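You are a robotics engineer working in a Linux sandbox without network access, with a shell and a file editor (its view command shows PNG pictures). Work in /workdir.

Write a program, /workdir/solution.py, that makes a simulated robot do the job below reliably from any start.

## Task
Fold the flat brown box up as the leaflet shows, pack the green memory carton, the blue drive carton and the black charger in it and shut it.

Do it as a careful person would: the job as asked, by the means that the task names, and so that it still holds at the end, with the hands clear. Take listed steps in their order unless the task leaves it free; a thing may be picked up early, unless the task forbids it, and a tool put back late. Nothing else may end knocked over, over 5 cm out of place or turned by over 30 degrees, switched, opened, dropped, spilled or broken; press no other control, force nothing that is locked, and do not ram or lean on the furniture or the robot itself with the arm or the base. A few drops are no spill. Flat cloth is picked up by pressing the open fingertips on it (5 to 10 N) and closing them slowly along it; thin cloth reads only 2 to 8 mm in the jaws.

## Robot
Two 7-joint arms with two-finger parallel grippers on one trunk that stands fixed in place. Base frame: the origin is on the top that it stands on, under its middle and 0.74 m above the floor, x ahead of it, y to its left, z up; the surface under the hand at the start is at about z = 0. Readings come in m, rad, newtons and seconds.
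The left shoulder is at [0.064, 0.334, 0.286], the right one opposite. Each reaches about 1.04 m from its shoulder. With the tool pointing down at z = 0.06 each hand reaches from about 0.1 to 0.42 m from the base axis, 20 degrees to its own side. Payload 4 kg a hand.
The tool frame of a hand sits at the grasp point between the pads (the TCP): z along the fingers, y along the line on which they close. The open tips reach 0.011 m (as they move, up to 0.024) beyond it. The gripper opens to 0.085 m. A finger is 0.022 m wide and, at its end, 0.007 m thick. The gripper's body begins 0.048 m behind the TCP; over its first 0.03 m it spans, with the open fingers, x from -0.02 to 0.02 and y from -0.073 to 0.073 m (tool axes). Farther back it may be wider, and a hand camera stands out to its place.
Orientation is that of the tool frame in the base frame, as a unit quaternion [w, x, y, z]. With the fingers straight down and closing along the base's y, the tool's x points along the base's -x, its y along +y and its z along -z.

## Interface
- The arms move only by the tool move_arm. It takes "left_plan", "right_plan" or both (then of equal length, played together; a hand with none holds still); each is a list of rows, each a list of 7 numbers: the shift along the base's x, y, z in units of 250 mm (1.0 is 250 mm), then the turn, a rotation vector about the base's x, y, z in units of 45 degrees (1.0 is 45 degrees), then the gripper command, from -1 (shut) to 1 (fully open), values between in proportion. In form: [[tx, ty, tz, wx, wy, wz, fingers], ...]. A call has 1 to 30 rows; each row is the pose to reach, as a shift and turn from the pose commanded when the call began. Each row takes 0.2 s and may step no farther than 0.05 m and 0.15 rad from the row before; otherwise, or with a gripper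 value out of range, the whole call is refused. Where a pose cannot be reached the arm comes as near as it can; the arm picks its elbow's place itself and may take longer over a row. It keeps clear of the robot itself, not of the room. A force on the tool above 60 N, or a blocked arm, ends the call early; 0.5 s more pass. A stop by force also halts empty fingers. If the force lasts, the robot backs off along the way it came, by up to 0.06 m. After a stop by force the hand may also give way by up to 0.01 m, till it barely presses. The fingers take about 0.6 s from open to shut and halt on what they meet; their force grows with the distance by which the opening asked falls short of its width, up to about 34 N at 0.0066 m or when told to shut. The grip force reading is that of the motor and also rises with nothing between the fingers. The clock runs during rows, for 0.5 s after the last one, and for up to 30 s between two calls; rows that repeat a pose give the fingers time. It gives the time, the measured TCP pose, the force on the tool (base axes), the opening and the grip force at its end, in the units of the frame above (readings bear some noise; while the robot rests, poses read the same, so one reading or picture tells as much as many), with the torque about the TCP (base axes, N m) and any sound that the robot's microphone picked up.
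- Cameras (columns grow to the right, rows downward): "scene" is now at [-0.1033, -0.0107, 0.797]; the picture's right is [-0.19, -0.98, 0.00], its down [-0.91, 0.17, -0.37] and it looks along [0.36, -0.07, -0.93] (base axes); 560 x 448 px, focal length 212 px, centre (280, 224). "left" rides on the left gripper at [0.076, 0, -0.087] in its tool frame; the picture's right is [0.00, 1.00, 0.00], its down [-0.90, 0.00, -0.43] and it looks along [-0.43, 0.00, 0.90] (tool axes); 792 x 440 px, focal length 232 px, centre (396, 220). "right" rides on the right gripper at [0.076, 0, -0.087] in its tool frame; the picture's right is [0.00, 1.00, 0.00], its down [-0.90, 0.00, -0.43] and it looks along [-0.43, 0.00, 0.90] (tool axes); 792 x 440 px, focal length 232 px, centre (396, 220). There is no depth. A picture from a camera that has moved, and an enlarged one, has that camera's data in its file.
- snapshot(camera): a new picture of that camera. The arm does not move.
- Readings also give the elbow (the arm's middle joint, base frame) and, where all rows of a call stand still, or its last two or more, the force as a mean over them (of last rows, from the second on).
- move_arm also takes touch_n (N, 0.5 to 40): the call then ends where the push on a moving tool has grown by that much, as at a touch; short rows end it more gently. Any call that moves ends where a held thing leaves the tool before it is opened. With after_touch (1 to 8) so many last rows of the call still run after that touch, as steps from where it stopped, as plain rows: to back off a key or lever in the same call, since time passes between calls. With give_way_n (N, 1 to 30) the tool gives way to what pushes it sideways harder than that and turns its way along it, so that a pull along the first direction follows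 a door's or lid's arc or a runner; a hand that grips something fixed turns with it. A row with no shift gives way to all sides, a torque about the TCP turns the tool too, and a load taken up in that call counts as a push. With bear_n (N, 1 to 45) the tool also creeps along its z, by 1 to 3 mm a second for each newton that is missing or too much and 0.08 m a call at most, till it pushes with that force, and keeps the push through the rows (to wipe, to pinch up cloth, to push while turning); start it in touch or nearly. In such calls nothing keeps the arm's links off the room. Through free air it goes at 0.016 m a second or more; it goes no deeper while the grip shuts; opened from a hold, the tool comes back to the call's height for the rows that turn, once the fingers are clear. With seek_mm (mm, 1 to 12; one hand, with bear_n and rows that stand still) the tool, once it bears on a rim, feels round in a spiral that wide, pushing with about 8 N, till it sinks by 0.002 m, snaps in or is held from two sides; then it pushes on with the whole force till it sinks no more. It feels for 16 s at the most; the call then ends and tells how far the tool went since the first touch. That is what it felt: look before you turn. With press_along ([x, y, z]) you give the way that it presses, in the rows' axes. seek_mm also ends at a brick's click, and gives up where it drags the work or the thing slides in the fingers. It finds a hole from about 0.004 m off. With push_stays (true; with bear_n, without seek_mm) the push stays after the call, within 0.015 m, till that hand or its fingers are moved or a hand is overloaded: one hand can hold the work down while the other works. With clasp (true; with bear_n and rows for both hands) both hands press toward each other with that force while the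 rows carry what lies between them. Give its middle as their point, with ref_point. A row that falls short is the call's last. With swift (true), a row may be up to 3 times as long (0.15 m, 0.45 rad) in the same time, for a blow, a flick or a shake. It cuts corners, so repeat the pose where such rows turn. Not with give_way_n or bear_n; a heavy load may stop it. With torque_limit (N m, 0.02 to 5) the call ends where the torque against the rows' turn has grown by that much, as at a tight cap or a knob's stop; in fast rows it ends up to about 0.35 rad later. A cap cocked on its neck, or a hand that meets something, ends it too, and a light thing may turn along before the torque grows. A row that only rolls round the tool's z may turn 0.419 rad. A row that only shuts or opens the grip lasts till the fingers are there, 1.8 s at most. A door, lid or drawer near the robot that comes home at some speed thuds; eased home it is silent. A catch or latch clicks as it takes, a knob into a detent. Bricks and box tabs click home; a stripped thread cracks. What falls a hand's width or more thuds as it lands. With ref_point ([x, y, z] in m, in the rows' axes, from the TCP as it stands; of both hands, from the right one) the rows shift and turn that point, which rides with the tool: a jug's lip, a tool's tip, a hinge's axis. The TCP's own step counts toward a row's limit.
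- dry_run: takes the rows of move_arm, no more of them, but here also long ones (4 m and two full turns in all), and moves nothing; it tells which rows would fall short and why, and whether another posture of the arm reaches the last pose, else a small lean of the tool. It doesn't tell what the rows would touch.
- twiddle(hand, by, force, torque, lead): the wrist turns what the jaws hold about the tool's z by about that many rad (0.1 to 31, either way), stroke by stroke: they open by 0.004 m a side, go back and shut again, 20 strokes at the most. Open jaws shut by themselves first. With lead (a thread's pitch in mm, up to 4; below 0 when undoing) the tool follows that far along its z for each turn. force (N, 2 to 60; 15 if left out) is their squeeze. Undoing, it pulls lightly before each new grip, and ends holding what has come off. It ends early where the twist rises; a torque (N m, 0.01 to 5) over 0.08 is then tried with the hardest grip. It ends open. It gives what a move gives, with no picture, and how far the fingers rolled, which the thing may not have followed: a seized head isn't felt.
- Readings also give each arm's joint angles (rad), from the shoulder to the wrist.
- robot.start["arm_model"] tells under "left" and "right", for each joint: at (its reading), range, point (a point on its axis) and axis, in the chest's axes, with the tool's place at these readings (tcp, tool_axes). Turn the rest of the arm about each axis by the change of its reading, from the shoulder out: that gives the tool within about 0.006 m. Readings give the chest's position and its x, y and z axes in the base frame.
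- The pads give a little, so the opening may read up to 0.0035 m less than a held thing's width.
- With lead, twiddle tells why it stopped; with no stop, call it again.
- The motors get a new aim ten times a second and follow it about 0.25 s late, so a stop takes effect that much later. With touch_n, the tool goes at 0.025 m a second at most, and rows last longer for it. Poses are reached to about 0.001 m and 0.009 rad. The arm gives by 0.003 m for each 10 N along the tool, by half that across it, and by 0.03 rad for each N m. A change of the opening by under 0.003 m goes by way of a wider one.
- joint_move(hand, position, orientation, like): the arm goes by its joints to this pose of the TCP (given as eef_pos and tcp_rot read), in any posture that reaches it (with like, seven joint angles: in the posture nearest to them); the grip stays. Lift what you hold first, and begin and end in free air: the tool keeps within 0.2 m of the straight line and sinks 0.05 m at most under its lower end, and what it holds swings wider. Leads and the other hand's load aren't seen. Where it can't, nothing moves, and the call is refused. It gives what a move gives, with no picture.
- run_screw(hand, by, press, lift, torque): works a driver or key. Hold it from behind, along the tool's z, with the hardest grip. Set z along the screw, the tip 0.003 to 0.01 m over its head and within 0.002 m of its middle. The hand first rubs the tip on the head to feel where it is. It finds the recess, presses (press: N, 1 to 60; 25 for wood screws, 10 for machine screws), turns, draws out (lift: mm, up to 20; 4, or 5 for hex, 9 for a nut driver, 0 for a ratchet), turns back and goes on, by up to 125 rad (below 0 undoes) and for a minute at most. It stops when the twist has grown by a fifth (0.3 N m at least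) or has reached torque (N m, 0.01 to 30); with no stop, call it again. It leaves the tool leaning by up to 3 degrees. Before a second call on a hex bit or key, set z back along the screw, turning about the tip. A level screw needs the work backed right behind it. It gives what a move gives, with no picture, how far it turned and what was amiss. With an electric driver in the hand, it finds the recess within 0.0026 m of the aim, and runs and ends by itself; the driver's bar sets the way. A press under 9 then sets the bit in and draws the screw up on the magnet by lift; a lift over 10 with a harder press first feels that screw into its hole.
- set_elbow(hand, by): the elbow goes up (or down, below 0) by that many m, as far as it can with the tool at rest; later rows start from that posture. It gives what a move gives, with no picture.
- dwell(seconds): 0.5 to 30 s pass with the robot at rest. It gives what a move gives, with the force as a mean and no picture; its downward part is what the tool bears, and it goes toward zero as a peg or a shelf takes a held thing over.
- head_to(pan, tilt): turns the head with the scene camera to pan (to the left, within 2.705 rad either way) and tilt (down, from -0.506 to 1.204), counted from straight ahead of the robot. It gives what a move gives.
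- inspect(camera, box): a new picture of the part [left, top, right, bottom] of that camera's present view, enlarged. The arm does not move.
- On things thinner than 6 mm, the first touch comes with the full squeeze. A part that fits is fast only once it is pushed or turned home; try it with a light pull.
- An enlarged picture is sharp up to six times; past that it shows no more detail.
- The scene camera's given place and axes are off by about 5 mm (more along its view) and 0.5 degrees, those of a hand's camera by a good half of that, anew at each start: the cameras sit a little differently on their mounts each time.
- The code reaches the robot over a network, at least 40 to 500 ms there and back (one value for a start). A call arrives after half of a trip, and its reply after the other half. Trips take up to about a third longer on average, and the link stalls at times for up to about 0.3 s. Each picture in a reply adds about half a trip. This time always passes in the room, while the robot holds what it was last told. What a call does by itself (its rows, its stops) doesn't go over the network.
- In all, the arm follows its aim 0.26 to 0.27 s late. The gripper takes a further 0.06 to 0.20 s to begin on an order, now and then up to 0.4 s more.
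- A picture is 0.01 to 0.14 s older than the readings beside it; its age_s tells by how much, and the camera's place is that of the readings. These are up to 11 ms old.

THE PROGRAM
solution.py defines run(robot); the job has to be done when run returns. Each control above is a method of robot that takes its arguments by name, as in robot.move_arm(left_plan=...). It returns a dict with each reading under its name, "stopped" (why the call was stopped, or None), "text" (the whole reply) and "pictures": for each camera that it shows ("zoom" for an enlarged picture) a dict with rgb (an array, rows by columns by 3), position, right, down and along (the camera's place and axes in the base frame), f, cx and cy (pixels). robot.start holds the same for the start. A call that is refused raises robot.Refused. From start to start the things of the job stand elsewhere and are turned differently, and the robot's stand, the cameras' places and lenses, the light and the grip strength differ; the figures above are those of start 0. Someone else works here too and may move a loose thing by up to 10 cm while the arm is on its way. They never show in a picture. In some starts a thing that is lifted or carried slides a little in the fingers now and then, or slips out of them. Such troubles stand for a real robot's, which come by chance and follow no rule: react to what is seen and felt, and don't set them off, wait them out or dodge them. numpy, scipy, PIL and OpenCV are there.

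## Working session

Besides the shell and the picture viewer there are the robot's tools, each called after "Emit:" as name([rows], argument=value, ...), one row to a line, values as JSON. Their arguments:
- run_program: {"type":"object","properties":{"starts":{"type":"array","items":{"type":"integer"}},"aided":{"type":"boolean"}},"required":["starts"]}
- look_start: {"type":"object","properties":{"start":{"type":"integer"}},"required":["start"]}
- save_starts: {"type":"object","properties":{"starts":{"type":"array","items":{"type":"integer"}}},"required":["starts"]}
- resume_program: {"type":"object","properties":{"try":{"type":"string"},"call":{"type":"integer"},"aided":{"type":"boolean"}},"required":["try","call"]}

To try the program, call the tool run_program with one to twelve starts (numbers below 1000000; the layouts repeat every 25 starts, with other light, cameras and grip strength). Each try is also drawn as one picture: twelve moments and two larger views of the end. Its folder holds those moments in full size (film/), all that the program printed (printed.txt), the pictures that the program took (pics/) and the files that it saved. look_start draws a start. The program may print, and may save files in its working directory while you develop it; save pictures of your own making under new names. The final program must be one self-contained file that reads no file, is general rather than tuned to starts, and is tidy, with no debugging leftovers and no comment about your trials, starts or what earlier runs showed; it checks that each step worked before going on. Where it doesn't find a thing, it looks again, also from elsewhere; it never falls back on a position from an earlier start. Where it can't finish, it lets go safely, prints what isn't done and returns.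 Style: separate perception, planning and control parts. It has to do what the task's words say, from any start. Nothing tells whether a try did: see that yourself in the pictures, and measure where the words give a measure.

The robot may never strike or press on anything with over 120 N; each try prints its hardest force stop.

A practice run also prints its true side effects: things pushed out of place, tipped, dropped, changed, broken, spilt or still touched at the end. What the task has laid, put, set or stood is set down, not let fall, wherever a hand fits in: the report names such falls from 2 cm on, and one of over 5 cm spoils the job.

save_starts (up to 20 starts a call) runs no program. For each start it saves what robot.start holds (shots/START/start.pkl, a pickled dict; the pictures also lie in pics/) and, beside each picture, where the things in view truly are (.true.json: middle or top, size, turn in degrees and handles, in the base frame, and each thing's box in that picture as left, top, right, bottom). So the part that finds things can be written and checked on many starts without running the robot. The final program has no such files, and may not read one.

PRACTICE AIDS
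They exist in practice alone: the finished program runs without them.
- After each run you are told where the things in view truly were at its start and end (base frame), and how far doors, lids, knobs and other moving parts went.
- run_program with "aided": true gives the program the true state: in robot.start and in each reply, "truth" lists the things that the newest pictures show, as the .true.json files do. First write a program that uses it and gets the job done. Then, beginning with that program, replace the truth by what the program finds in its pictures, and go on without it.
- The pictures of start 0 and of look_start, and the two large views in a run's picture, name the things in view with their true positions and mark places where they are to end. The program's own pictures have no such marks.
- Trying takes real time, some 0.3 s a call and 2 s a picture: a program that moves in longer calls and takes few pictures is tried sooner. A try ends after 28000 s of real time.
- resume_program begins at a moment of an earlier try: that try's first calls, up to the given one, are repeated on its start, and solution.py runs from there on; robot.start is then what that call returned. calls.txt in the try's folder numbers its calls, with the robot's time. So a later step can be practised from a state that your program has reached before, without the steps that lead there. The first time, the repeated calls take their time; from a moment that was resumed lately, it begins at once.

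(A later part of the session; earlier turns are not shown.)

```bash
cd /workdir && wc -l dev/*.py && cat dev/lib.py
```

```text
   25 dev/exp_front4.py
   25 dev/exp_roll1.py
   19 dev/exp_tuck.py
  106 dev/lib.py
   25 dev/maps.py
    8 dev/mont.py
  301 dev/ops.py
   21 dev/rect.py
  530 total
import numpy as np, json, pickle
from scipy.spatial.transform import Rotation as Rot, Slerp
from PIL import Image
DOWN=Rot.from_quat([0,1,0,0])
def rz(a): return Rot.from_rotvec([0,0,np.radians(a)])
def ry(a): return Rot.from_rotvec([0,np.radians(a),0])
def rx(a): return Rot.from_rotvec([np.radians(a),0,0])
np.set_printoptions(precision=4,suppress=True,linewidth=200)
class Rob:
    def __init__(s,robot):
        s.robot=robot; s.r=robot.start
        s.g={h:s.r[h+'_finger_gap']/0.0852*2-1 for h in('left','right')}
        s.g={h:(1 if v>0.97 else -1 if v<-0.9 else v) for h,v in s.g.items()}
        s.cmd={h:s.pose(h) for h in s.g}
    def pose(s,h):
        q=s.r[h+'_tcp_rot']; return np.array(s.r[h+'_eef_pos']),Rot.from_quat(q[1:]+q[:1])
    def F(s,h): return np.array(s.r[h+'_ft_force'])
    def sync(s,h): s.cmd[h]=s.pose(h)
    def rows(s,h,path):
        p0,R0=s.cmd[h]
        return [[float(x) for x in list((p-p0)/0.25)+list((R*R0.inv()).as_rotvec()/(np.pi/4))+[g]] for p,R,g in path]
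    def play(s,paths,**kw):
        n=max(len(p) for p in paths.values())
        paths={h:list(p)+[p[-1]]*(n-len(p)) for h,p in paths.items()}
        i=0; again=0
        while i<n:
            part={h:p[i:i+30] for h,p in paths.items()}
            s.r=s.robot.move_arm(**{h+'_plan':s.rows(h,p) for h,p in part.items()},**kw)
            for h,p in part.items():
                s.cmd[h]=p[-1][:2]; s.g[h]=p[-1][2]
            for h in part:
                p,R=s.pose(h)
                if not s.r['stopped'] and 'bear_n' not in kw and not getattr(s,'loose',0) and (np.linalg.norm(p-s.cmd[h][0])>0.012 or (R*s.cmd[h][1].inv()).magnitude()>0.08):
                    s.show(h,'SHORT'); print(s.q(h),s.r['text'].split('time_s')[0],s.r['text'].split('head pan')[1]); raise SystemExit
            if s.r['stopped'] or 'bear_n' in kw:
                for h in part: s.sync(h)
            if s.r['stopped']:
                if 'left the tool' in s.r['stopped'] and again<6:
                    import re
                    i+=max(int(re.search(r'row (\d+)',s.r['stopped']).group(1))-1,0); again+=1; print('(re)',end=''); continue
                if 'touch_n' not in kw: print('STOP',s.r['stopped'][8:110])
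                break
            i+=30
        return s.r
    def line(s,h,wps,step=0.045,turn=0.14):
        p0,R0=s.cmd[h]; g0=s.g[h]; out=[]
        for w in wps:
            p=np.array(w[0],float) if w[0] is not None else p0
            R=w[1] if len(w)>1 and w[1] is not None else R0
            g=w[2] if len(w)>2 and w[2] is not None else g0
            rv=(R*R0.inv()).as_rotvec()
            n=int(max(np.linalg.norm(p-p0)/step,np.linalg.norm(rv)/turn))+1
            out+=[(p0+(p-p0)*k/n,Rot.from_rotvec(rv*k/n)*R0,g) for k in range(1,n+1)]
            p0,R0,g0=p,R,g
        return out
    def go(s,h,p,R=None,g=None,step=0.045,turn=0.14,**kw):
        return s.play({h:s.line(h,[(p,R,g)],step,turn)},**kw)
    def via(s,h,wps,step=0.045,turn=0.14,**kw):
        return s.play({h:s.line(h,wps,step,turn)},**kw)
    def snap(s,c,name=None):
        r=s.robot.snapshot(camera=c); p=r['pictures'][c]
        if 'truth' in r: s.r['truth']=r['truth']
        if name:
            Image.fromarray(p['rgb']).save(name+'.png'); pickle.dump(p,open(name+'.pkl','wb'))
        return p
    def truth(s): return {t['name'].replace('flat brown box ',''):t for t in s.r.get('truth',[])}
    def angles(s): return ' '.join('%s=%g'%(''.join(w[0] for w in n.split()) if ' ' in n else n,t['now']) for n,t in sorted(s.truth().items()) if 'now' in t and 'punch' not in n)
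    def show(s,h,tag=''):
        p,R=s.pose(h); print(tag,h,p,'err',np.round((p-s.cmd[h][0])*1000,1),np.round(np.degrees((R*s.cmd[h][1].inv()).as_rotvec()),1),'F',s.F(h),'gap',s.r[h+'_finger_gap'],s.r[h+'_finger_force'])
def tip(g): return 0.011+np.sqrt(0.0575**2-(0.037-(0.0852-g)/2)**2)-0.044
def gc(g): return float(np.clip(g/0.0852*2-1,-1,1))
Z=np.array([0,0,1.])
def frame(z,y):
    z=np.array(z,float); z/=np.linalg.norm(z); y=np.array(y,float); y-=z*(y@z); y/=np.linalg.norm(y)
    return Rot.from_matrix(np.column_stack([np.cross(y,z),y,z]))
class Box:
    def __init__(s,T):
        t=T['flat brown box']; s.c=np.array(t['centre'][:2]+[0.]); s.yaw=t['yaw']; s.R=rz(s.yaw)
    def P(s,x,y,z): return s.c+s.R.apply([x/1000,y/1000,z/1000])
    def V(s,x,y,z=0): return s.R.apply([x,y,z])
    def inv(s,p): return np.round(s.R.inv().apply(np.array(p)-s.c)*1000,1)
SH={'left':np.array([0.06,0.33,0.286]),'right':np.array([0.06,-0.33,0.286])}
def wrap(a): return (a+np.pi)%(2*np.pi)-np.pi
def split(R):
    """R = tilt * Rz(psi) * FWD ; FWD: camera along +x"""
    z=R.apply([0,0,1]); ax=np.cross(-Z,z); n=np.linalg.norm(ax)
    tilt=ax/n*np.arctan2(n,-z[2]) if n>1e-9 else np.zeros(3)
    x=(Rot.from_rotvec(-tilt)*R).apply([1,0,0]); return np.arctan2(x[1],x[0]),tilt
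FWD=Rot.from_quat([1,0,0,0])
def join(psi,tilt): return Rot.from_rotvec(tilt)*Rot.from_rotvec([0,0,psi])*FWD
def radial(h,p,R):
    w=p-0.31*R.apply([0,0,1])-SH[h]; return np.arctan2(w[1],w[0])
def travel_path(s,h,wps,step=0.045,turn=0.13):
    p0,R0=s.cmd[h]; g0=s.g[h]; a0,t0=split(R0)
    ref=radial(h,p0,R0)+(1 if h=='right' else -1)*s.r[h+'_joint angles'][6]; a0=ref+wrap(a0-ref); out=[]
    for w in wps:
        p=np.array(w[0],float); R=w[1] if len(w)>1 and w[1] is not None else R0; g=w[2] if len(w)>2 and w[2] is not None else g0
        a,t=split(R); rho=radial(h,p,R); a=rho+wrap(a-rho)
        n=int(max(np.linalg.norm(p-p0)/step,np.hypot(a-a0,np.linalg.norm(t-t0))/turn*1.05))+1
        out+=[(p0+(p-p0)*k/n,join(a0+(a-a0)*k/n,t0+(t-t0)*k/n),g) for k in range(1,n+1)]
        p0,R0,g0,a0,t0=p,R,g,a,t
    return out
def travel(s,**kw): return s.play({h:travel_path(s,h,w) for h,w in kw.items()})
Rob.travel=travel
def joints(s,h): return np.round(s.r[h+'_joint angles'],2)
Rob.q=joints
```

```bash
cd /workdir && cat dev/ops.py
```

```text
from lib import *
# hand as boxes in tool frame (mm)
def hand_boxes(g):
    w=g*500; t=tip(g)*1000
    return np.array([[-11,11,-13-w,13+w,-12,t],[-20,20,-min(46+w,73),min(46+w,73),-40,-12],[-20,20,-66-w/6,66+w/6,-78,-40],[-38,38,-38,38,-135,-48],
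      [-57,0,-30,30,-127,-80],[0,100,-25,25,-122,-83],[0,85,-45,45,-170,-135],[-45,45,-45,45,-350,-135]])/1000
def hand_pts(g):
    return np.concatenate([np.stack(np.meshgrid(*[np.linspace(b[2*i],b[2*i+1],max(2,int((b[2*i+1]-b[2*i])/0.02)+2)) for i in range(3)]),-1).reshape(-1,3) for b in hand_boxes(g)])
def hand_dist(pose,P):
    p,R,g=pose; q=R.inv().apply(P-p); B=hand_boxes((g+1)/2*0.0852)
    d=np.maximum(B[None,:,0::2]-q[:,None],q[:,None]-B[None,:,1::2])
    return (np.linalg.norm(np.maximum(d,0),axis=2)+np.minimum(d.max(2),0)).min()
def clearance(a,b): return hand_dist(a,b[1].apply(hand_pts((b[2]+1)/2*0.0852))+b[0])
class Pose:
    def __init__(s,x,y,yaw): s.c=np.array([x,y,0.]); s.yaw=yaw; s.R=rz(yaw)
    P=Box.P; V=Box.V; inv=Box.inv
def leanR(psi,ax,ay=0):
    """camera azimuth psi (deg); top of the tool leans ax deg to +x, ay deg to +y"""
    return join(np.radians(psi),np.radians([-ay,ax,0]))
def wrist_ok(h,p,R): return np.linalg.norm(p-0.31*R.apply([0,0,1])-SH[h])
def tipat(P,R,g=0):
    """TCP such that the tip centre is over P and its lowest corner at P's height"""
    M=R.as_matrix(); low=0.011*abs(M[2,0])+(0.0065+g/2)*abs(M[2,1])
    return np.array(P)-M[:,2]*tip(g)+Z*low
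def need_lean(h,pts,psi=0,ay=0,r=0.26):
    for ax in range(0,50,2):
        R=leanR(psi,ax,ay)
        if all(wrist_ok(h,tipat(P+Z*dz,R),R)>r for P in pts for dz in(0,-0.0)): return ax
    return 99
SPOTS=[(s*x,y) for s in(1,-1) for x,y in((90,55),(90,-55),(90,88),(90,-90),(85,125),(85,222),(124,-90),(124,85),(124,45),(124,-45),(112,185),(85,-145),(72,252))]
def between(A,B,t):
    d=(B.yaw-A.yaw); m=A.P(0,53,0)*(1-t)+B.P(0,53,0)*t; yaw=A.yaw+d*t
    c=m-rz(yaw).apply([0,0.053,0]); return Pose(c[0],c[1],yaw)
def stroke(b,A,B,spots=SPOTS,depth=2.5,n=9):
    way=[between(A,B,t) for t in np.linspace(0,1,n)]
    tr={s:np.array([w.P(*s,3) for w in way]) for s in spots}
    def cost(h,T):
        sg=1 if h=='left' else -1
        if T[:,0].max()>0.335 or T[:,0].min()<0.07 or np.hypot(T[:,0],T[:,1]).min()<0.14 or np.hypot(T[:,0]-.06,abs(T[:,1])-.33).min()<0.15: return 9
        return np.hypot(T[:,0]-0.22,T[:,1]-sg*0.12).max()
    best=min(((cost('left',tr[l])+cost('right',tr[r])+(9 if (tr[l][:,1]-tr[r][:,1]).min()<0.11 or np.linalg.norm(tr[l][0]-tr[r][0])<0.16 else 0),l,r) for l in spots for r in spots))
    T={'left':tr[best[1]],'right':tr[best[2]]}
    R={h:leanR(0,need_lean(h,T[h],0,ay),ay) for h,ay in(('left',8),('right',-8))}
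    P={h:[(tipat(p-Z*depth/1000,R[h]),R[h],-1) for p in T[h]] for h in T}
    print('stroke',np.round(best[0],2),best[1:],'clear',round(min(clearance(l,r) for l,r in list(zip(P['left'],P['right']))[::8]),3))
    b.travel(**{h:[(P[h][0][0]+Z*0.065,R[h],-1)] for h in T})
    b.play({h:b.line(h,[(P[h][0][0]+Z*0.008,)])+[(P[h][0][0]+Z*z,R[h],-1) for z in(0.004,0.002,0,0)] for h in T})
    print(' F',b.F('left'),b.F('right'),end=' ')
    b.play({h:P[h] for h in T}); print(b.F('left'),b.F('right'))
    b.play({h:b.line(h,[(P[h][-1][0]+Z*0.065,)]) for h in T})
def where(b):
    t=b.truth()['flat brown box']; return Pose(*t['centre'][:2],t['yaw'])
def tell(b,tag=''):
    t=b.truth()['flat brown box']; print(tag,t['centre'],t['yaw'],t['tilt'],b.angles())
OTHER={'left':'right','right':'left'}
def azim(v): return np.degrees(np.arctan2(v[1],v[0]))
def tilted(R,toward,deg):
    """lean the top of the tool toward a horizontal direction"""
    return Rot.from_rotvec(np.cross(Z,toward)*np.radians(deg))*R
def upright(cam): return rz(azim(cam))*FWD
def hold(b,h,P,R,n=35,up=0.07):
    p=tipat(P,R); b.travel(**{h:[(p+Z*up,R,-1)]}); b.go(h,p+Z*0.005); b.go(h,p-Z*0.004,step=0.002,touch_n=3)
    z=b.pose(h)[0][2]-p[2]
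    b.go(h,None,bear_n=n,push_stays=True,press_along=[0,0,-1]); return z
def lift(b,h,dz=0.07): b.go(h,b.cmd[h][0]+Z*dz)
def unhold(b,h,dz=0.1): b.loose=True; lift(b,h,dz); b.loose=False; b.sync(h)
def ang(b,n): return b.truth()[n]['now']
def side_wall(b,B,s,h,lean=8,top=140,wait=10,y=0):
    name=('left','right')[s>0]+' side'; out=B.V(s,0); fw=B.V(0,1)*np.sign(B.V(0,1)[0])
    R=tilted(upright(out),fw,lean)
    def at(x,z): return tipat(B.P(s*(x+11),y,z),R)
    def arc(a,r): return at(101.5+r*np.cos(np.radians(a)),r*np.sin(np.radians(a))-0.5)
    b.travel(**{h:[(at(154,70),R,-1)]}); b.via(h,[(at(154,6),)]); b.sync(h); b.go(h,at(154,-0.6),R,step=0.003)
    b.go(h,at(137.5,-0.5),step=0.004); print('push',B.R.inv().apply(b.F(h)).round(1),end=' ')
    b.play({h:[(arc(a,36),R,-1) for a in (2,4,7,10,14,18,22,26,30,35,40)]}); print(ang(b,name),end=' ')
    b.play({h:[(arc(a,34),R,-1) for a in np.linspace(45,top,14)]}); print(ang(b,name),B.R.inv().apply(b.F(h)).round(1),end=' ')
    for w in wait:
        b.r=b.robot.dwell(seconds=w); print(ang(b,name),B.R.inv().apply(b.F(h)).round(1),end=' ')
    b.play({h:[(arc(a,34),R,-1) for a in np.linspace(top,55,8)]}); lift(b,h); print('rest',ang(b,name))
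def ear(b,B,s,f,h,R,side=78,top=150,wait=3,r=38,zt=16):
    """f=-1 front, +1 back"""
    name=('left','right')[s>0]+(' front',' back')[f>0]+' ear'
    hx=101.5+(zt+8)/np.tan(np.radians(side)); hy=-63.3 if f<0 else 62.5
    M=(B.R.inv()*R).as_matrix()
    def at(a,z=zt):
        a=np.radians(a); d=np.array([-s*np.sin(a),f*np.cos(a),0]); n=np.array([s*np.cos(a),f*np.sin(a),0])
        w=1.5+11*abs(n@M[:,0])+12*abs(n@M[:,1])
        q=np.array([s*hx,hy,z])+d*r+n*w; return tipat(B.P(*q),R)
    b.travel(**{h:[(at(-14,75),R,-1)]}); b.go(h,at(-14))
    b.play({h:[(at(a),R,-1) for a in np.linspace(-10,top,18)]}); print(name,ang(b,name),ang(b,name.split()[0]+' side'),B.R.inv().apply(b.F(h)).round(1),end=' ')
    b.r=b.robot.dwell(seconds=wait)
    b.play({h:[(at(a),R,-1) for a in np.linspace(top,65,8)]}); lift(b,h,0.06); print('rest',ang(b,name),ang(b,name.split()[0]+' side'))
def balls(g):
    w=(g+1)/2*42.6
    b=[(0,s*(w+3),13,12) for s in(1,-1)]+[(0,s*(w+4),-4,13) for s in(1,-1)]+[(0,s*(w*0.8+16),-27,22) for s in(1,-1)]+[(0,s*(40+w/6),-56,26) for s in(1,-1)]
    b+=[(0,0,-75,40),(0,0,-110,42),(-32,0,-103,29),(55,0,-102,26),(80,0,-102,25),(52,18,-152,34),(52,-18,-152,34)]+[(0,0,-z,47) for z in(160,205,250,295,335)]
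    return np.array(b)/1000
def body(poses):
    out=[]
    for p,R,g in poses:
        b=balls(g); b[:,:3]=R.apply(b[:,:3])+p; out.append(b)
    return np.concatenate(out)
FIXED=np.array([(0,0,z,0.052) for z in(0.0,0.04)]+[(x,0,z,0.032) for x in(0.02,0.048) for z in(0.05,0.08)]+[(0,0,z,0.035) for z in np.arange(0.1,0.5,0.04)]+[(0.06,s*0.333,z,0.05) for s in(1,-1) for z in np.arange(0,0.33,0.04)])
def gapof(a,c): return (np.linalg.norm(a[:,None,:3]-c[None,:,:3],axis=2)-a[:,None,3]-c[None,:,3]).min()
def margin(h,poses,obst=None,verbose=False):
    w=min(wrist_ok(h,p,R) for p,R,g in poses)-0.245
    roll=max(abs(wrap(split(R)[0]-radial(h,p,R))) for p,R,g in poses)
    me=body(poses); m=[w,(2.9-roll)*0.05,gapof(me,FIXED),1 if obst is None else gapof(me,obst)]
    return np.round(m,3) if verbose else min(m)
def choose(h,options,obst=None,cap=0.025):
    """options: (penalty, key, poses)"""
    best=max(options,key=lambda o:min(margin(h,o[2],obst),cap)-o[0])
    m=margin(h,best[2],obst,True)
    if m.min()<0.012: print('  tight',h,best[1],m)
    return best[1]
def holder(h,pts,obst):
    opts=[]
    for k,P in enumerate(pts):
        for psi in (0,-90,90):
            for ax in (0,10,20,30):
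                for ay in (-20,-10,0,10,20):
                    R=leanR(psi,ax,ay); opts.append((np.hypot(ax,ay)*0.0002+k*0.001,(k,psi,ax,ay),[(tipat(P,R),R,-1),(tipat(P,R)+Z*0.07,R,-1)]))
    k,psi,ax,ay=choose(h,opts,obst); return pts[k],leanR(psi,ax,ay)
def run_side(b,B,s,h,wait,top=140):
    o=OTHER[h]; out=B.V(s,0); fw=B.V(0,1)*np.sign(B.V(0,1)[0])
    def poses(l):
        R=tilted(upright(out),fw,l); return [(tipat(B.P(s*x,0,z),R),R,-1) for x,z in((165,0),(165,70),(120,35),(85,24))]
    l=choose(h,[(l*0.0003,l,poses(l)) for l in range(0,36,4)])
    P,R=holder(o,[B.P(-s*x,0,3) for x in(55,40,25)],body(poses(l)))
    print('z',round(hold(b,o,P,R),4),'lean',l,end=' '); side_wall(b,B,s,h,lean=l,wait=wait,top=top); unhold(b,o)
def run_ears(b,B,s,h,wait,top=150):
    o=OTHER[h]; Rs={}; ob=[]
    for f in(-1,1):
        def poses(R): return [(tipat(B.P(s*x,f*y,z),R),R,-1) for x,y,z in((130,100,16),(130,100,75),(100,105,16),(65,65,16),(72,25,16))]
        k=choose(h,[(np.hypot(ax,ay)*0.0003,(ax,ay),poses(leanR(azim(B.V(s,0)),ax,ay))) for ax in range(0,31,5) for ay in(-10,0,10)])
        Rs[f]=leanR(azim(B.V(s,0)),*k); ob+=poses(Rs[f]); print(k,end=' ')
    b.travel(**{h:[(ob[1][0]+Z*0.02,Rs[-1],-1)]})
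    P,R=holder(o,[B.P(-s*x,0,3) for x in(45,30)],body(ob)); hold(b,o,P,R,20)
    for f in(-1,1): ear(b,B,s,f,h,Rs[f],wait=wait,top=top)
    unhold(b,o)
def pinchat(P,R,g): return np.array(P)-R.apply([0,0,tip(g)])
def carry(b,A,G,h,s,lean,cam=-1,z=22,x=104):
    def pose(B,dz=0):
        R=tilted(upright(B.V(0,cam)),B.V(0,-1),lean); return pinchat(B.P(s*x,0,z),R,0.003)+Z*dz,R
    way=[pose(between(A,G,t)) for t in np.linspace(0,1,int(max(abs(G.yaw-A.yaw)/5,8))+1)]
    print('carry',margin(h,[(p,R,-1) for p,R in way],None,True))
    g=gc(0.04); b.travel(**{h:[(*pose(A,0.06),g)]}); b.go(h,way[0][0]); b.go(h,None,None,-1)
    b.play({h:[(p,R,-1) for p,R in way]}); b.go(h,None,None,g); lift(b,h,0.07)
def edge_lift(b,B,h,R,X,f,hinge,L,pre,angles,r):
    def at(y,z): return tipat(B.P(X,f*(y+11),z),R)
    def arc(a,r): return at(hinge+r*np.cos(np.radians(a)),r*np.sin(np.radians(a))-0.5)
    e=hinge+L
    b.travel(**{h:[(at(e+8,70),R,-1)]}); b.via(h,[(at(e+8,6),)]); b.sync(h); b.go(h,at(e+8,-0.6),R,step=0.003)
    b.go(h,at(e-pre,-0.5),step=0.004); print('push',B.R.inv().apply(b.F(h)).round(1),end=' ')
    b.play({h:[(arc(a,L-pre-(L-pre-r)*k/(len(angles)-1)),R,-1) for k,a in enumerate(angles)]}); print(b.angles())
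    return arc
def ear_path(B,s,f,top=150,side=80,r=40,zt=9,l0=0,l1=14,ax=0):
    hx=101.5+(zt+6)/np.tan(np.radians(side)); hy=-63.3 if f<0 else 62.5
    def at(a,z=zt):
        k=np.clip(a/top,0,1)
        R=tilted(tilted(upright(B.V(s*np.cos(0.45*k),-f*np.sin(0.45*k))),B.V(-s,0),l0+(l1-l0)*k),np.array([1,0,0]),ax)
        M=(B.R.inv()*R).as_matrix()
        a=np.radians(a); d=np.array([-s*np.sin(a),f*np.cos(a),0]); n=np.array([s*np.cos(a),f*np.sin(a),0])
        w=1.5+11*abs(n@M[:,0])+9*abs(n@M[:,1])
        q=np.array([s*hx,hy,z])+d*r+n*w; return (tipat(B.P(*q),R),R,-1)
    return at
def park(b,h): b.travel(**{h:[([0.34,0.3 if h=='left' else -0.3,0.22],FWD,-1)]})
def run_ear(b,B,s,f,h,wait,top=150):
    o=OTHER[h]; name=('left','right')[s>0]+(' front',' back')[f>0]+' ear'; side=name.split()[0]+' side'
    def poses(k): at=ear_path(B,s,f,top,l0=k[0],ax=k[1]); return [at(-35,75),at(-35),at(40),at(90),at(top),at(60,70)]
    k=choose(h,[(l0*0.0004+ax*0.0006,(l0,ax),poses((l0,ax))) for l0 in(0,5,10,15) for ax in(0,5,10,15)],cap=0.015)
    at=ear_path(B,s,f,top,l0=k[0],ax=k[1]); print(k,end=' ')
    b.travel(**{h:[at(-35,85)]})
    P,R=holder(o,[B.P(-s*x,-f*y,3) for x,y in((55,20),(40,20),(55,0),(40,0))],body(poses(k))); hold(b,o,P,R,20)
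    b.via(h,[at(-35)])
    b.play({h:[at(a) for a in np.linspace(-28,top,20)]}); print(name,ang(b,name),ang(b,side),B.R.inv().apply(b.F(h)).round(1),end=' ')
    b.r=b.robot.dwell(seconds=wait)
    b.play({h:[at(a) for a in np.linspace(top,55,10)]}); lift(b,h,0.07); print('rest',ang(b,name),ang(b,side))
    unhold(b,o)
PAN={'base':(None,None,None,[(-101.5,-66.4),(101.5,-66.4),(101.5,66.4),(-101.5,66.4)]),
 'front wall':('base',(0,-66.4),(-1,0),[(-101.5,-66.4),(101.5,-66.4),(101.5,-111.7),(-101.5,-111.7)]),
 'wall top':('front wall',(0,-111.7),(-1,0),[(-101.5,-111.7),(101.5,-111.7),(97.5,-118.8),(-97.5,-118.8)]),
 'inner wall':('wall top',(0,-118.8),(-1,0),[(-97.5,-118.8),(97.5,-118.8),(97.5,-161.5),(-97.5,-161.5)]),
 'back wall':('base',(0,66.4),(1,0),[(-101.5,66.4),(101.5,66.4),(101.5,111.7),(-101.5,111.7)]),
 'lid':('back wall',(0,111.7),(1,0),[(-97,111.7),(97,111.7),(97,234.7),(-97,234.7)]),
 'lid flap':('lid',(0,234.7),(1,0),[(-89.5,234.7),(89.5,234.7),(80.5,271),(-80.5,271)])}
for s_,n_ in((-1,'left'),(1,'right')):
    m_=lambda P:[(s_*x,y) for x,y in P]
    PAN[n_+' side']=('base',(s_*101.5,0),(0,-s_),m_([(101.5,-63.3),(146.5,-63.3),(146.5,62.5),(101.5,62.5)]))
    PAN[n_+' front ear']=(n_+' side',(0,-63.3),(-1,0),m_([(104,-63.3),(144.4,-63.3),(144.4,-122),(104,-122)]))
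    PAN[n_+' back ear']=(n_+' side',(0,62.5),(1,0),m_([(104,62.5),(144.4,62.5),(144.4,96),(133.5,116),(104,116)]))
    PAN[n_+' lid wing']=('lid',(s_*97,0),(0,-s_),m_([(97,115),(120,135),(133,160),(133,213),(97,228)]))
def panel_T(name,ang):
    par,h,ax,poly=PAN[name]
    if par is None: return np.eye(3),np.zeros(3)
    Rp,tp=panel_T(par,ang); R=Rot.from_rotvec(np.radians(ang.get(name,0))*np.array([*ax,0.])).as_matrix(); c=np.array([*h,1.5])
    return Rp@R,Rp@(c-R@c)+tp
def panel_pts(B,ang,names=None,step=9):
    import cv2
    out=[]
    for n in names or PAN:
        poly=np.array(PAN[n][3],float); P=[a+(c-a)*t for a,c in zip(poly,np.roll(poly,1,0)) for t in np.arange(0,1,step/np.linalg.norm(c-a))]
        lo,hi=poly.min(0),poly.max(0)
        P+=[(x,y) for x in np.arange(lo[0]+9,hi[0],18) for y in np.arange(lo[1]+9,hi[1],18) if cv2.pointPolygonTest(poly.astype('f4'),(x,y),False)>0]
        R,t=panel_T(n,ang); Q=np.c_[np.array(P),np.full(len(P),1.5)]@R.T+t; out.append(Q[Q[:,2]>8])
    Q=np.concatenate(out); return B.R.apply(Q/1000)+B.c
def angs(b): return {n:t['now'] for n,t in b.truth().items() if 'now' in t}
def holder(h,pts,obst,card=None):
    opts=[]
    for k,P in enumerate(pts):
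        for psi in (0,-90,90):
            for ax in (0,10,20,30):
                for ay in (-20,-10,0,10,20):
                    R=leanR(psi,ax,ay); ps=[(tipat(P,R),R,-1),(tipat(P,R)+Z*0.07,R,-1)]
                    pen=0 if card is None or not len(card) else max(0,0.012-hand_dist(ps[0],card))
                    opts.append((np.hypot(ax,ay)*0.0002+k*0.001+3*pen,(k,psi,ax,ay),ps))
    k,psi,ax,ay=choose(h,opts,obst); return pts[k],leanR(psi,ax,ay)
def corner_pose(B,out,along,hinge,lean):
    """pose whose near bottom corner (narrow side) is d beyond the hinge point, z high, leaning lam outward"""
    def at(d,z,lam=0):
        R=tilted(tilted(upright(out),out,lam),along,lean)
        P=hinge+out*d/1000+Z*(z/1000+0.0065*abs(np.sin(np.radians(lean))))
        return (P-R.apply([-0.011,0,tip(0)]),R,-1)
    return at
def preload(b,h,at,L,out,force):
    b.travel(**{h:[at(L+8,70)]}); b.via(h,[at(L+8,6)]); b.sync(h); b.via(h,[at(L+8,-0.6)],step=0.003)
    d=L-3; f0=b.F(h)@out
    for i in range(5):
        b.via(h,[at(d,-0.5)],step=0.003); f=b.F(h)@out-f0; print('d %.1f f %.1f'%(d,f),end='; ')
        if f>force-2: break
        d-=min(4,(force-f)/2.5)
    return L-d
def brief(b,*names): T=b.truth(); print(' '.join('%s=%g'%(''.join(w[0] for w in n.split()),T[n]['now']) for n in names if n in T),end='; ')
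FRONT=('front wall','wall top','inner wall')
def jaw_pose(B,X,lean,cam=1):
    """hand closing along box Y; lam leans its top toward the front; (y,z) = middle between the tips"""
    def at(y,z,lam,g):
        R=tilted(tilted(upright(B.V(cam,0)),B.V(0,-1),lam),B.V(1,0),lean)
        return (B.P(X,y,z)-R.apply([0,0,tip(max(g,0.003))]),R,gc(g))
    return at
def sd(a): return np.sin(np.radians(a))
def cd(a): return np.cos(np.radians(a))
def roll_pose(B,X,lean,cam=1):
    J=jaw_pose(B,X,lean,cam)
    def at(y,z,lam,g,gcmd=None):
        p,R,_=J(y+g*500*cd(lam),z+g*500*sd(lam),lam,g); return (p,R,gc(g if gcmd is None else gcmd))
    return at
def sounds(b):
    t=b.r['text']; i=t.find('sound'); return t[i:i+60].split('\n')[0] if i>=0 else ''
def front_pinch(B,X=0,lean=17):
    J=jaw_pose(B,X,lean); return lambda z,g: J(-63,z,0,g)
def tray_pose(B,s,th,g,back=0,Y=5,z=26,lam=55,cam=-1):
    """pinch on side wall s with the tray rolled up by th about the back crease"""
    R=tilted(upright(B.V(0,cam)),B.V(0,-1),lam); H=B.P(0,66.4,1.5); Q=Rot.from_rotvec(-np.radians(th)*B.V(1,0))
    p=B.P(s*101.5,Y,z)-R.apply([0,0,tip(0.003)+back/1000])
    return (H+Q.apply(p-H),Q*R,gc(g))
def table_fold(b,h,at,L,out,top,name,wait=6,r=None,pre=9):
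    p=preload(b,h,at,L,out,pre); r0=L-p; r=r or L-10; b.loose=True
    b.play({h:[at(r0*cd(a),r0*sd(a)-0.5) for a in (2,4,7,10,14,18,22,26,30,35,40,45,50,55)]}); brief(b,name); print(b.F(h),end=' ')
    def arc(a): q=np.interp(a,[55,90],[r0,r]); return at(q*cd(a)+1.5*sd(a),q*sd(a)+1.5-1.5*cd(a))
    for a0,a1 in((60,100),(108,top)):
        b.play({h:[arc(a) for a in np.linspace(a0,a1,8)]}); brief(b,name); print(b.F(h),end=' ')
    b.r=b.robot.dwell(seconds=wait); b.loose=False
    b.play({h:[arc(a) for a in np.linspace(top,60,8)]}); lift(b,h); brief(b,name); print()
def lid_frame(b):
    T=b.truth(); yaw=T['flat brown box']['yaw']; c=np.array(T['lid']['centre'])-rz(yaw).apply([0,0.1732,0]); return Pose(c[0],c[1],yaw)
def run_fold(b,B,h,name,hinge,out,L,top,spots,wait=6,card=None):
    along=np.cross(Z,out)
    def poses(l): at=corner_pose(B,out,along,hinge,l); return [at(L+8,70),at(L+8,0),at(0,L),at(-L,8),at(L/2,90)]
    l=choose(h,[(abs(l)*0.0003+(0 if card is None else 3*max(0,0.012-min(hand_dist(p,card) for p in poses(l)))),l,poses(l)) for l in range(-24,25,4)])
    at=corner_pose(B,out,along,hinge,l); b.travel(**{h:[at(L+8,150)]})
    P,R=holder(OTHER[h],spots,body(poses(l)),card); print('lean',l,B.inv(P),np.degrees(split(R)[1]),end=' ')
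    hold(b,OTHER[h],P,R,35,up=0.14); table_fold(b,h,at,L,out,top,name,wait); unhold(b,OTHER[h],0.14)
def tipped_pts(B,th):
    P=panel_pts(B,{n:90 for n in PAN if 'lid' not in n and n!='back wall'},[n for n in PAN if 'lid' not in n and n!='back wall'])
    H=B.P(0,66.4,1.5); return H+Rot.from_rotvec(-np.radians(th)*B.V(1,0)).apply(P-H)
def corner_pose(B,out,along,hinge,lean,cam=1,lam0=0):
    def at(d,z,lam=lam0):
        R=tilted(tilted(upright(out*cam),out,lam),along,lean)
        P=hinge+out*d/1000+Z*(z/1000+0.0065*abs(np.sin(np.radians(lean))))
        return (P-R.apply([-0.011*cam,0,tip(0)]),R,-1)
    return at
def lid_folds(b,wing,flap,wait=6):
    B=lid_frame(b)
    b.travel(right=[([0.36,-0.15,0.2],FWD,-1)],left=[([0.3,0.22,0.2],FWD,-1)])
    hold(b,'left',B.P(-40,200,3),leanR(-90,0,10),up=0.14)
    out=B.V(1,0); at=corner_pose(B,out,B.V(0,1),B.P(97,186,0),0); b.travel(right=[at(44,150)])
    table_fold(b,'right',at,36,out,wing,'right lid wing',wait,r=29,pre=10); unhold(b,'left',0.14)
    b.travel(right=[([0.36,-0.15,0.2],FWD,-1)],left=[([0.3,0.22,0.2],FWD,-1)])
    hold(b,'right',B.P(50,185,3),leanR(0,20,-12),up=0.14)
    out=B.V(-1,0); at=corner_pose(B,out,B.V(0,1),B.P(-97,195,0),0,-1); b.travel(left=[at(44,150)])
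    table_fold(b,'left',at,36,out,wing,'left lid wing',wait,r=29,pre=10); unhold(b,'right',0.14)
    hold(b,'right',B.P(20,150,3),leanR(0,12,-10),up=0.14)
    out=B.V(0,1); at=corner_pose(B,out,B.V(1,0),B.P(0,234.7,0),12,1,0); b.travel(left=[at(44,150)])
    table_fold(b,'left',at,36.3,out,flap,'lid flap',wait,r=28,pre=16); unhold(b,'right',0.14)
    h='right'
    b.travel(left=[([0.33,0.25,0.25],FWD,-1)])
    b.travel(right=[tray_pose(B,1,43,0.04,90)]); b.via(h,[tray_pose(B,1,43,0.04)]); b.via(h,[tray_pose(B,1,43,0)])
    b.play({h:[tray_pose(B,1,t,0) for t in np.linspace(40,0,8)]})
    b.via(h,[tray_pose(B,1,0,0.04)]); p=tray_pose(B,1,0,0.04,30); b.via(h,[p,(p[0]+Z*0.07,)]); b.snap('scene'); tell(b)
def mean(b,h): b.r=b.robot.dwell(seconds=1); return b.F(h)
```

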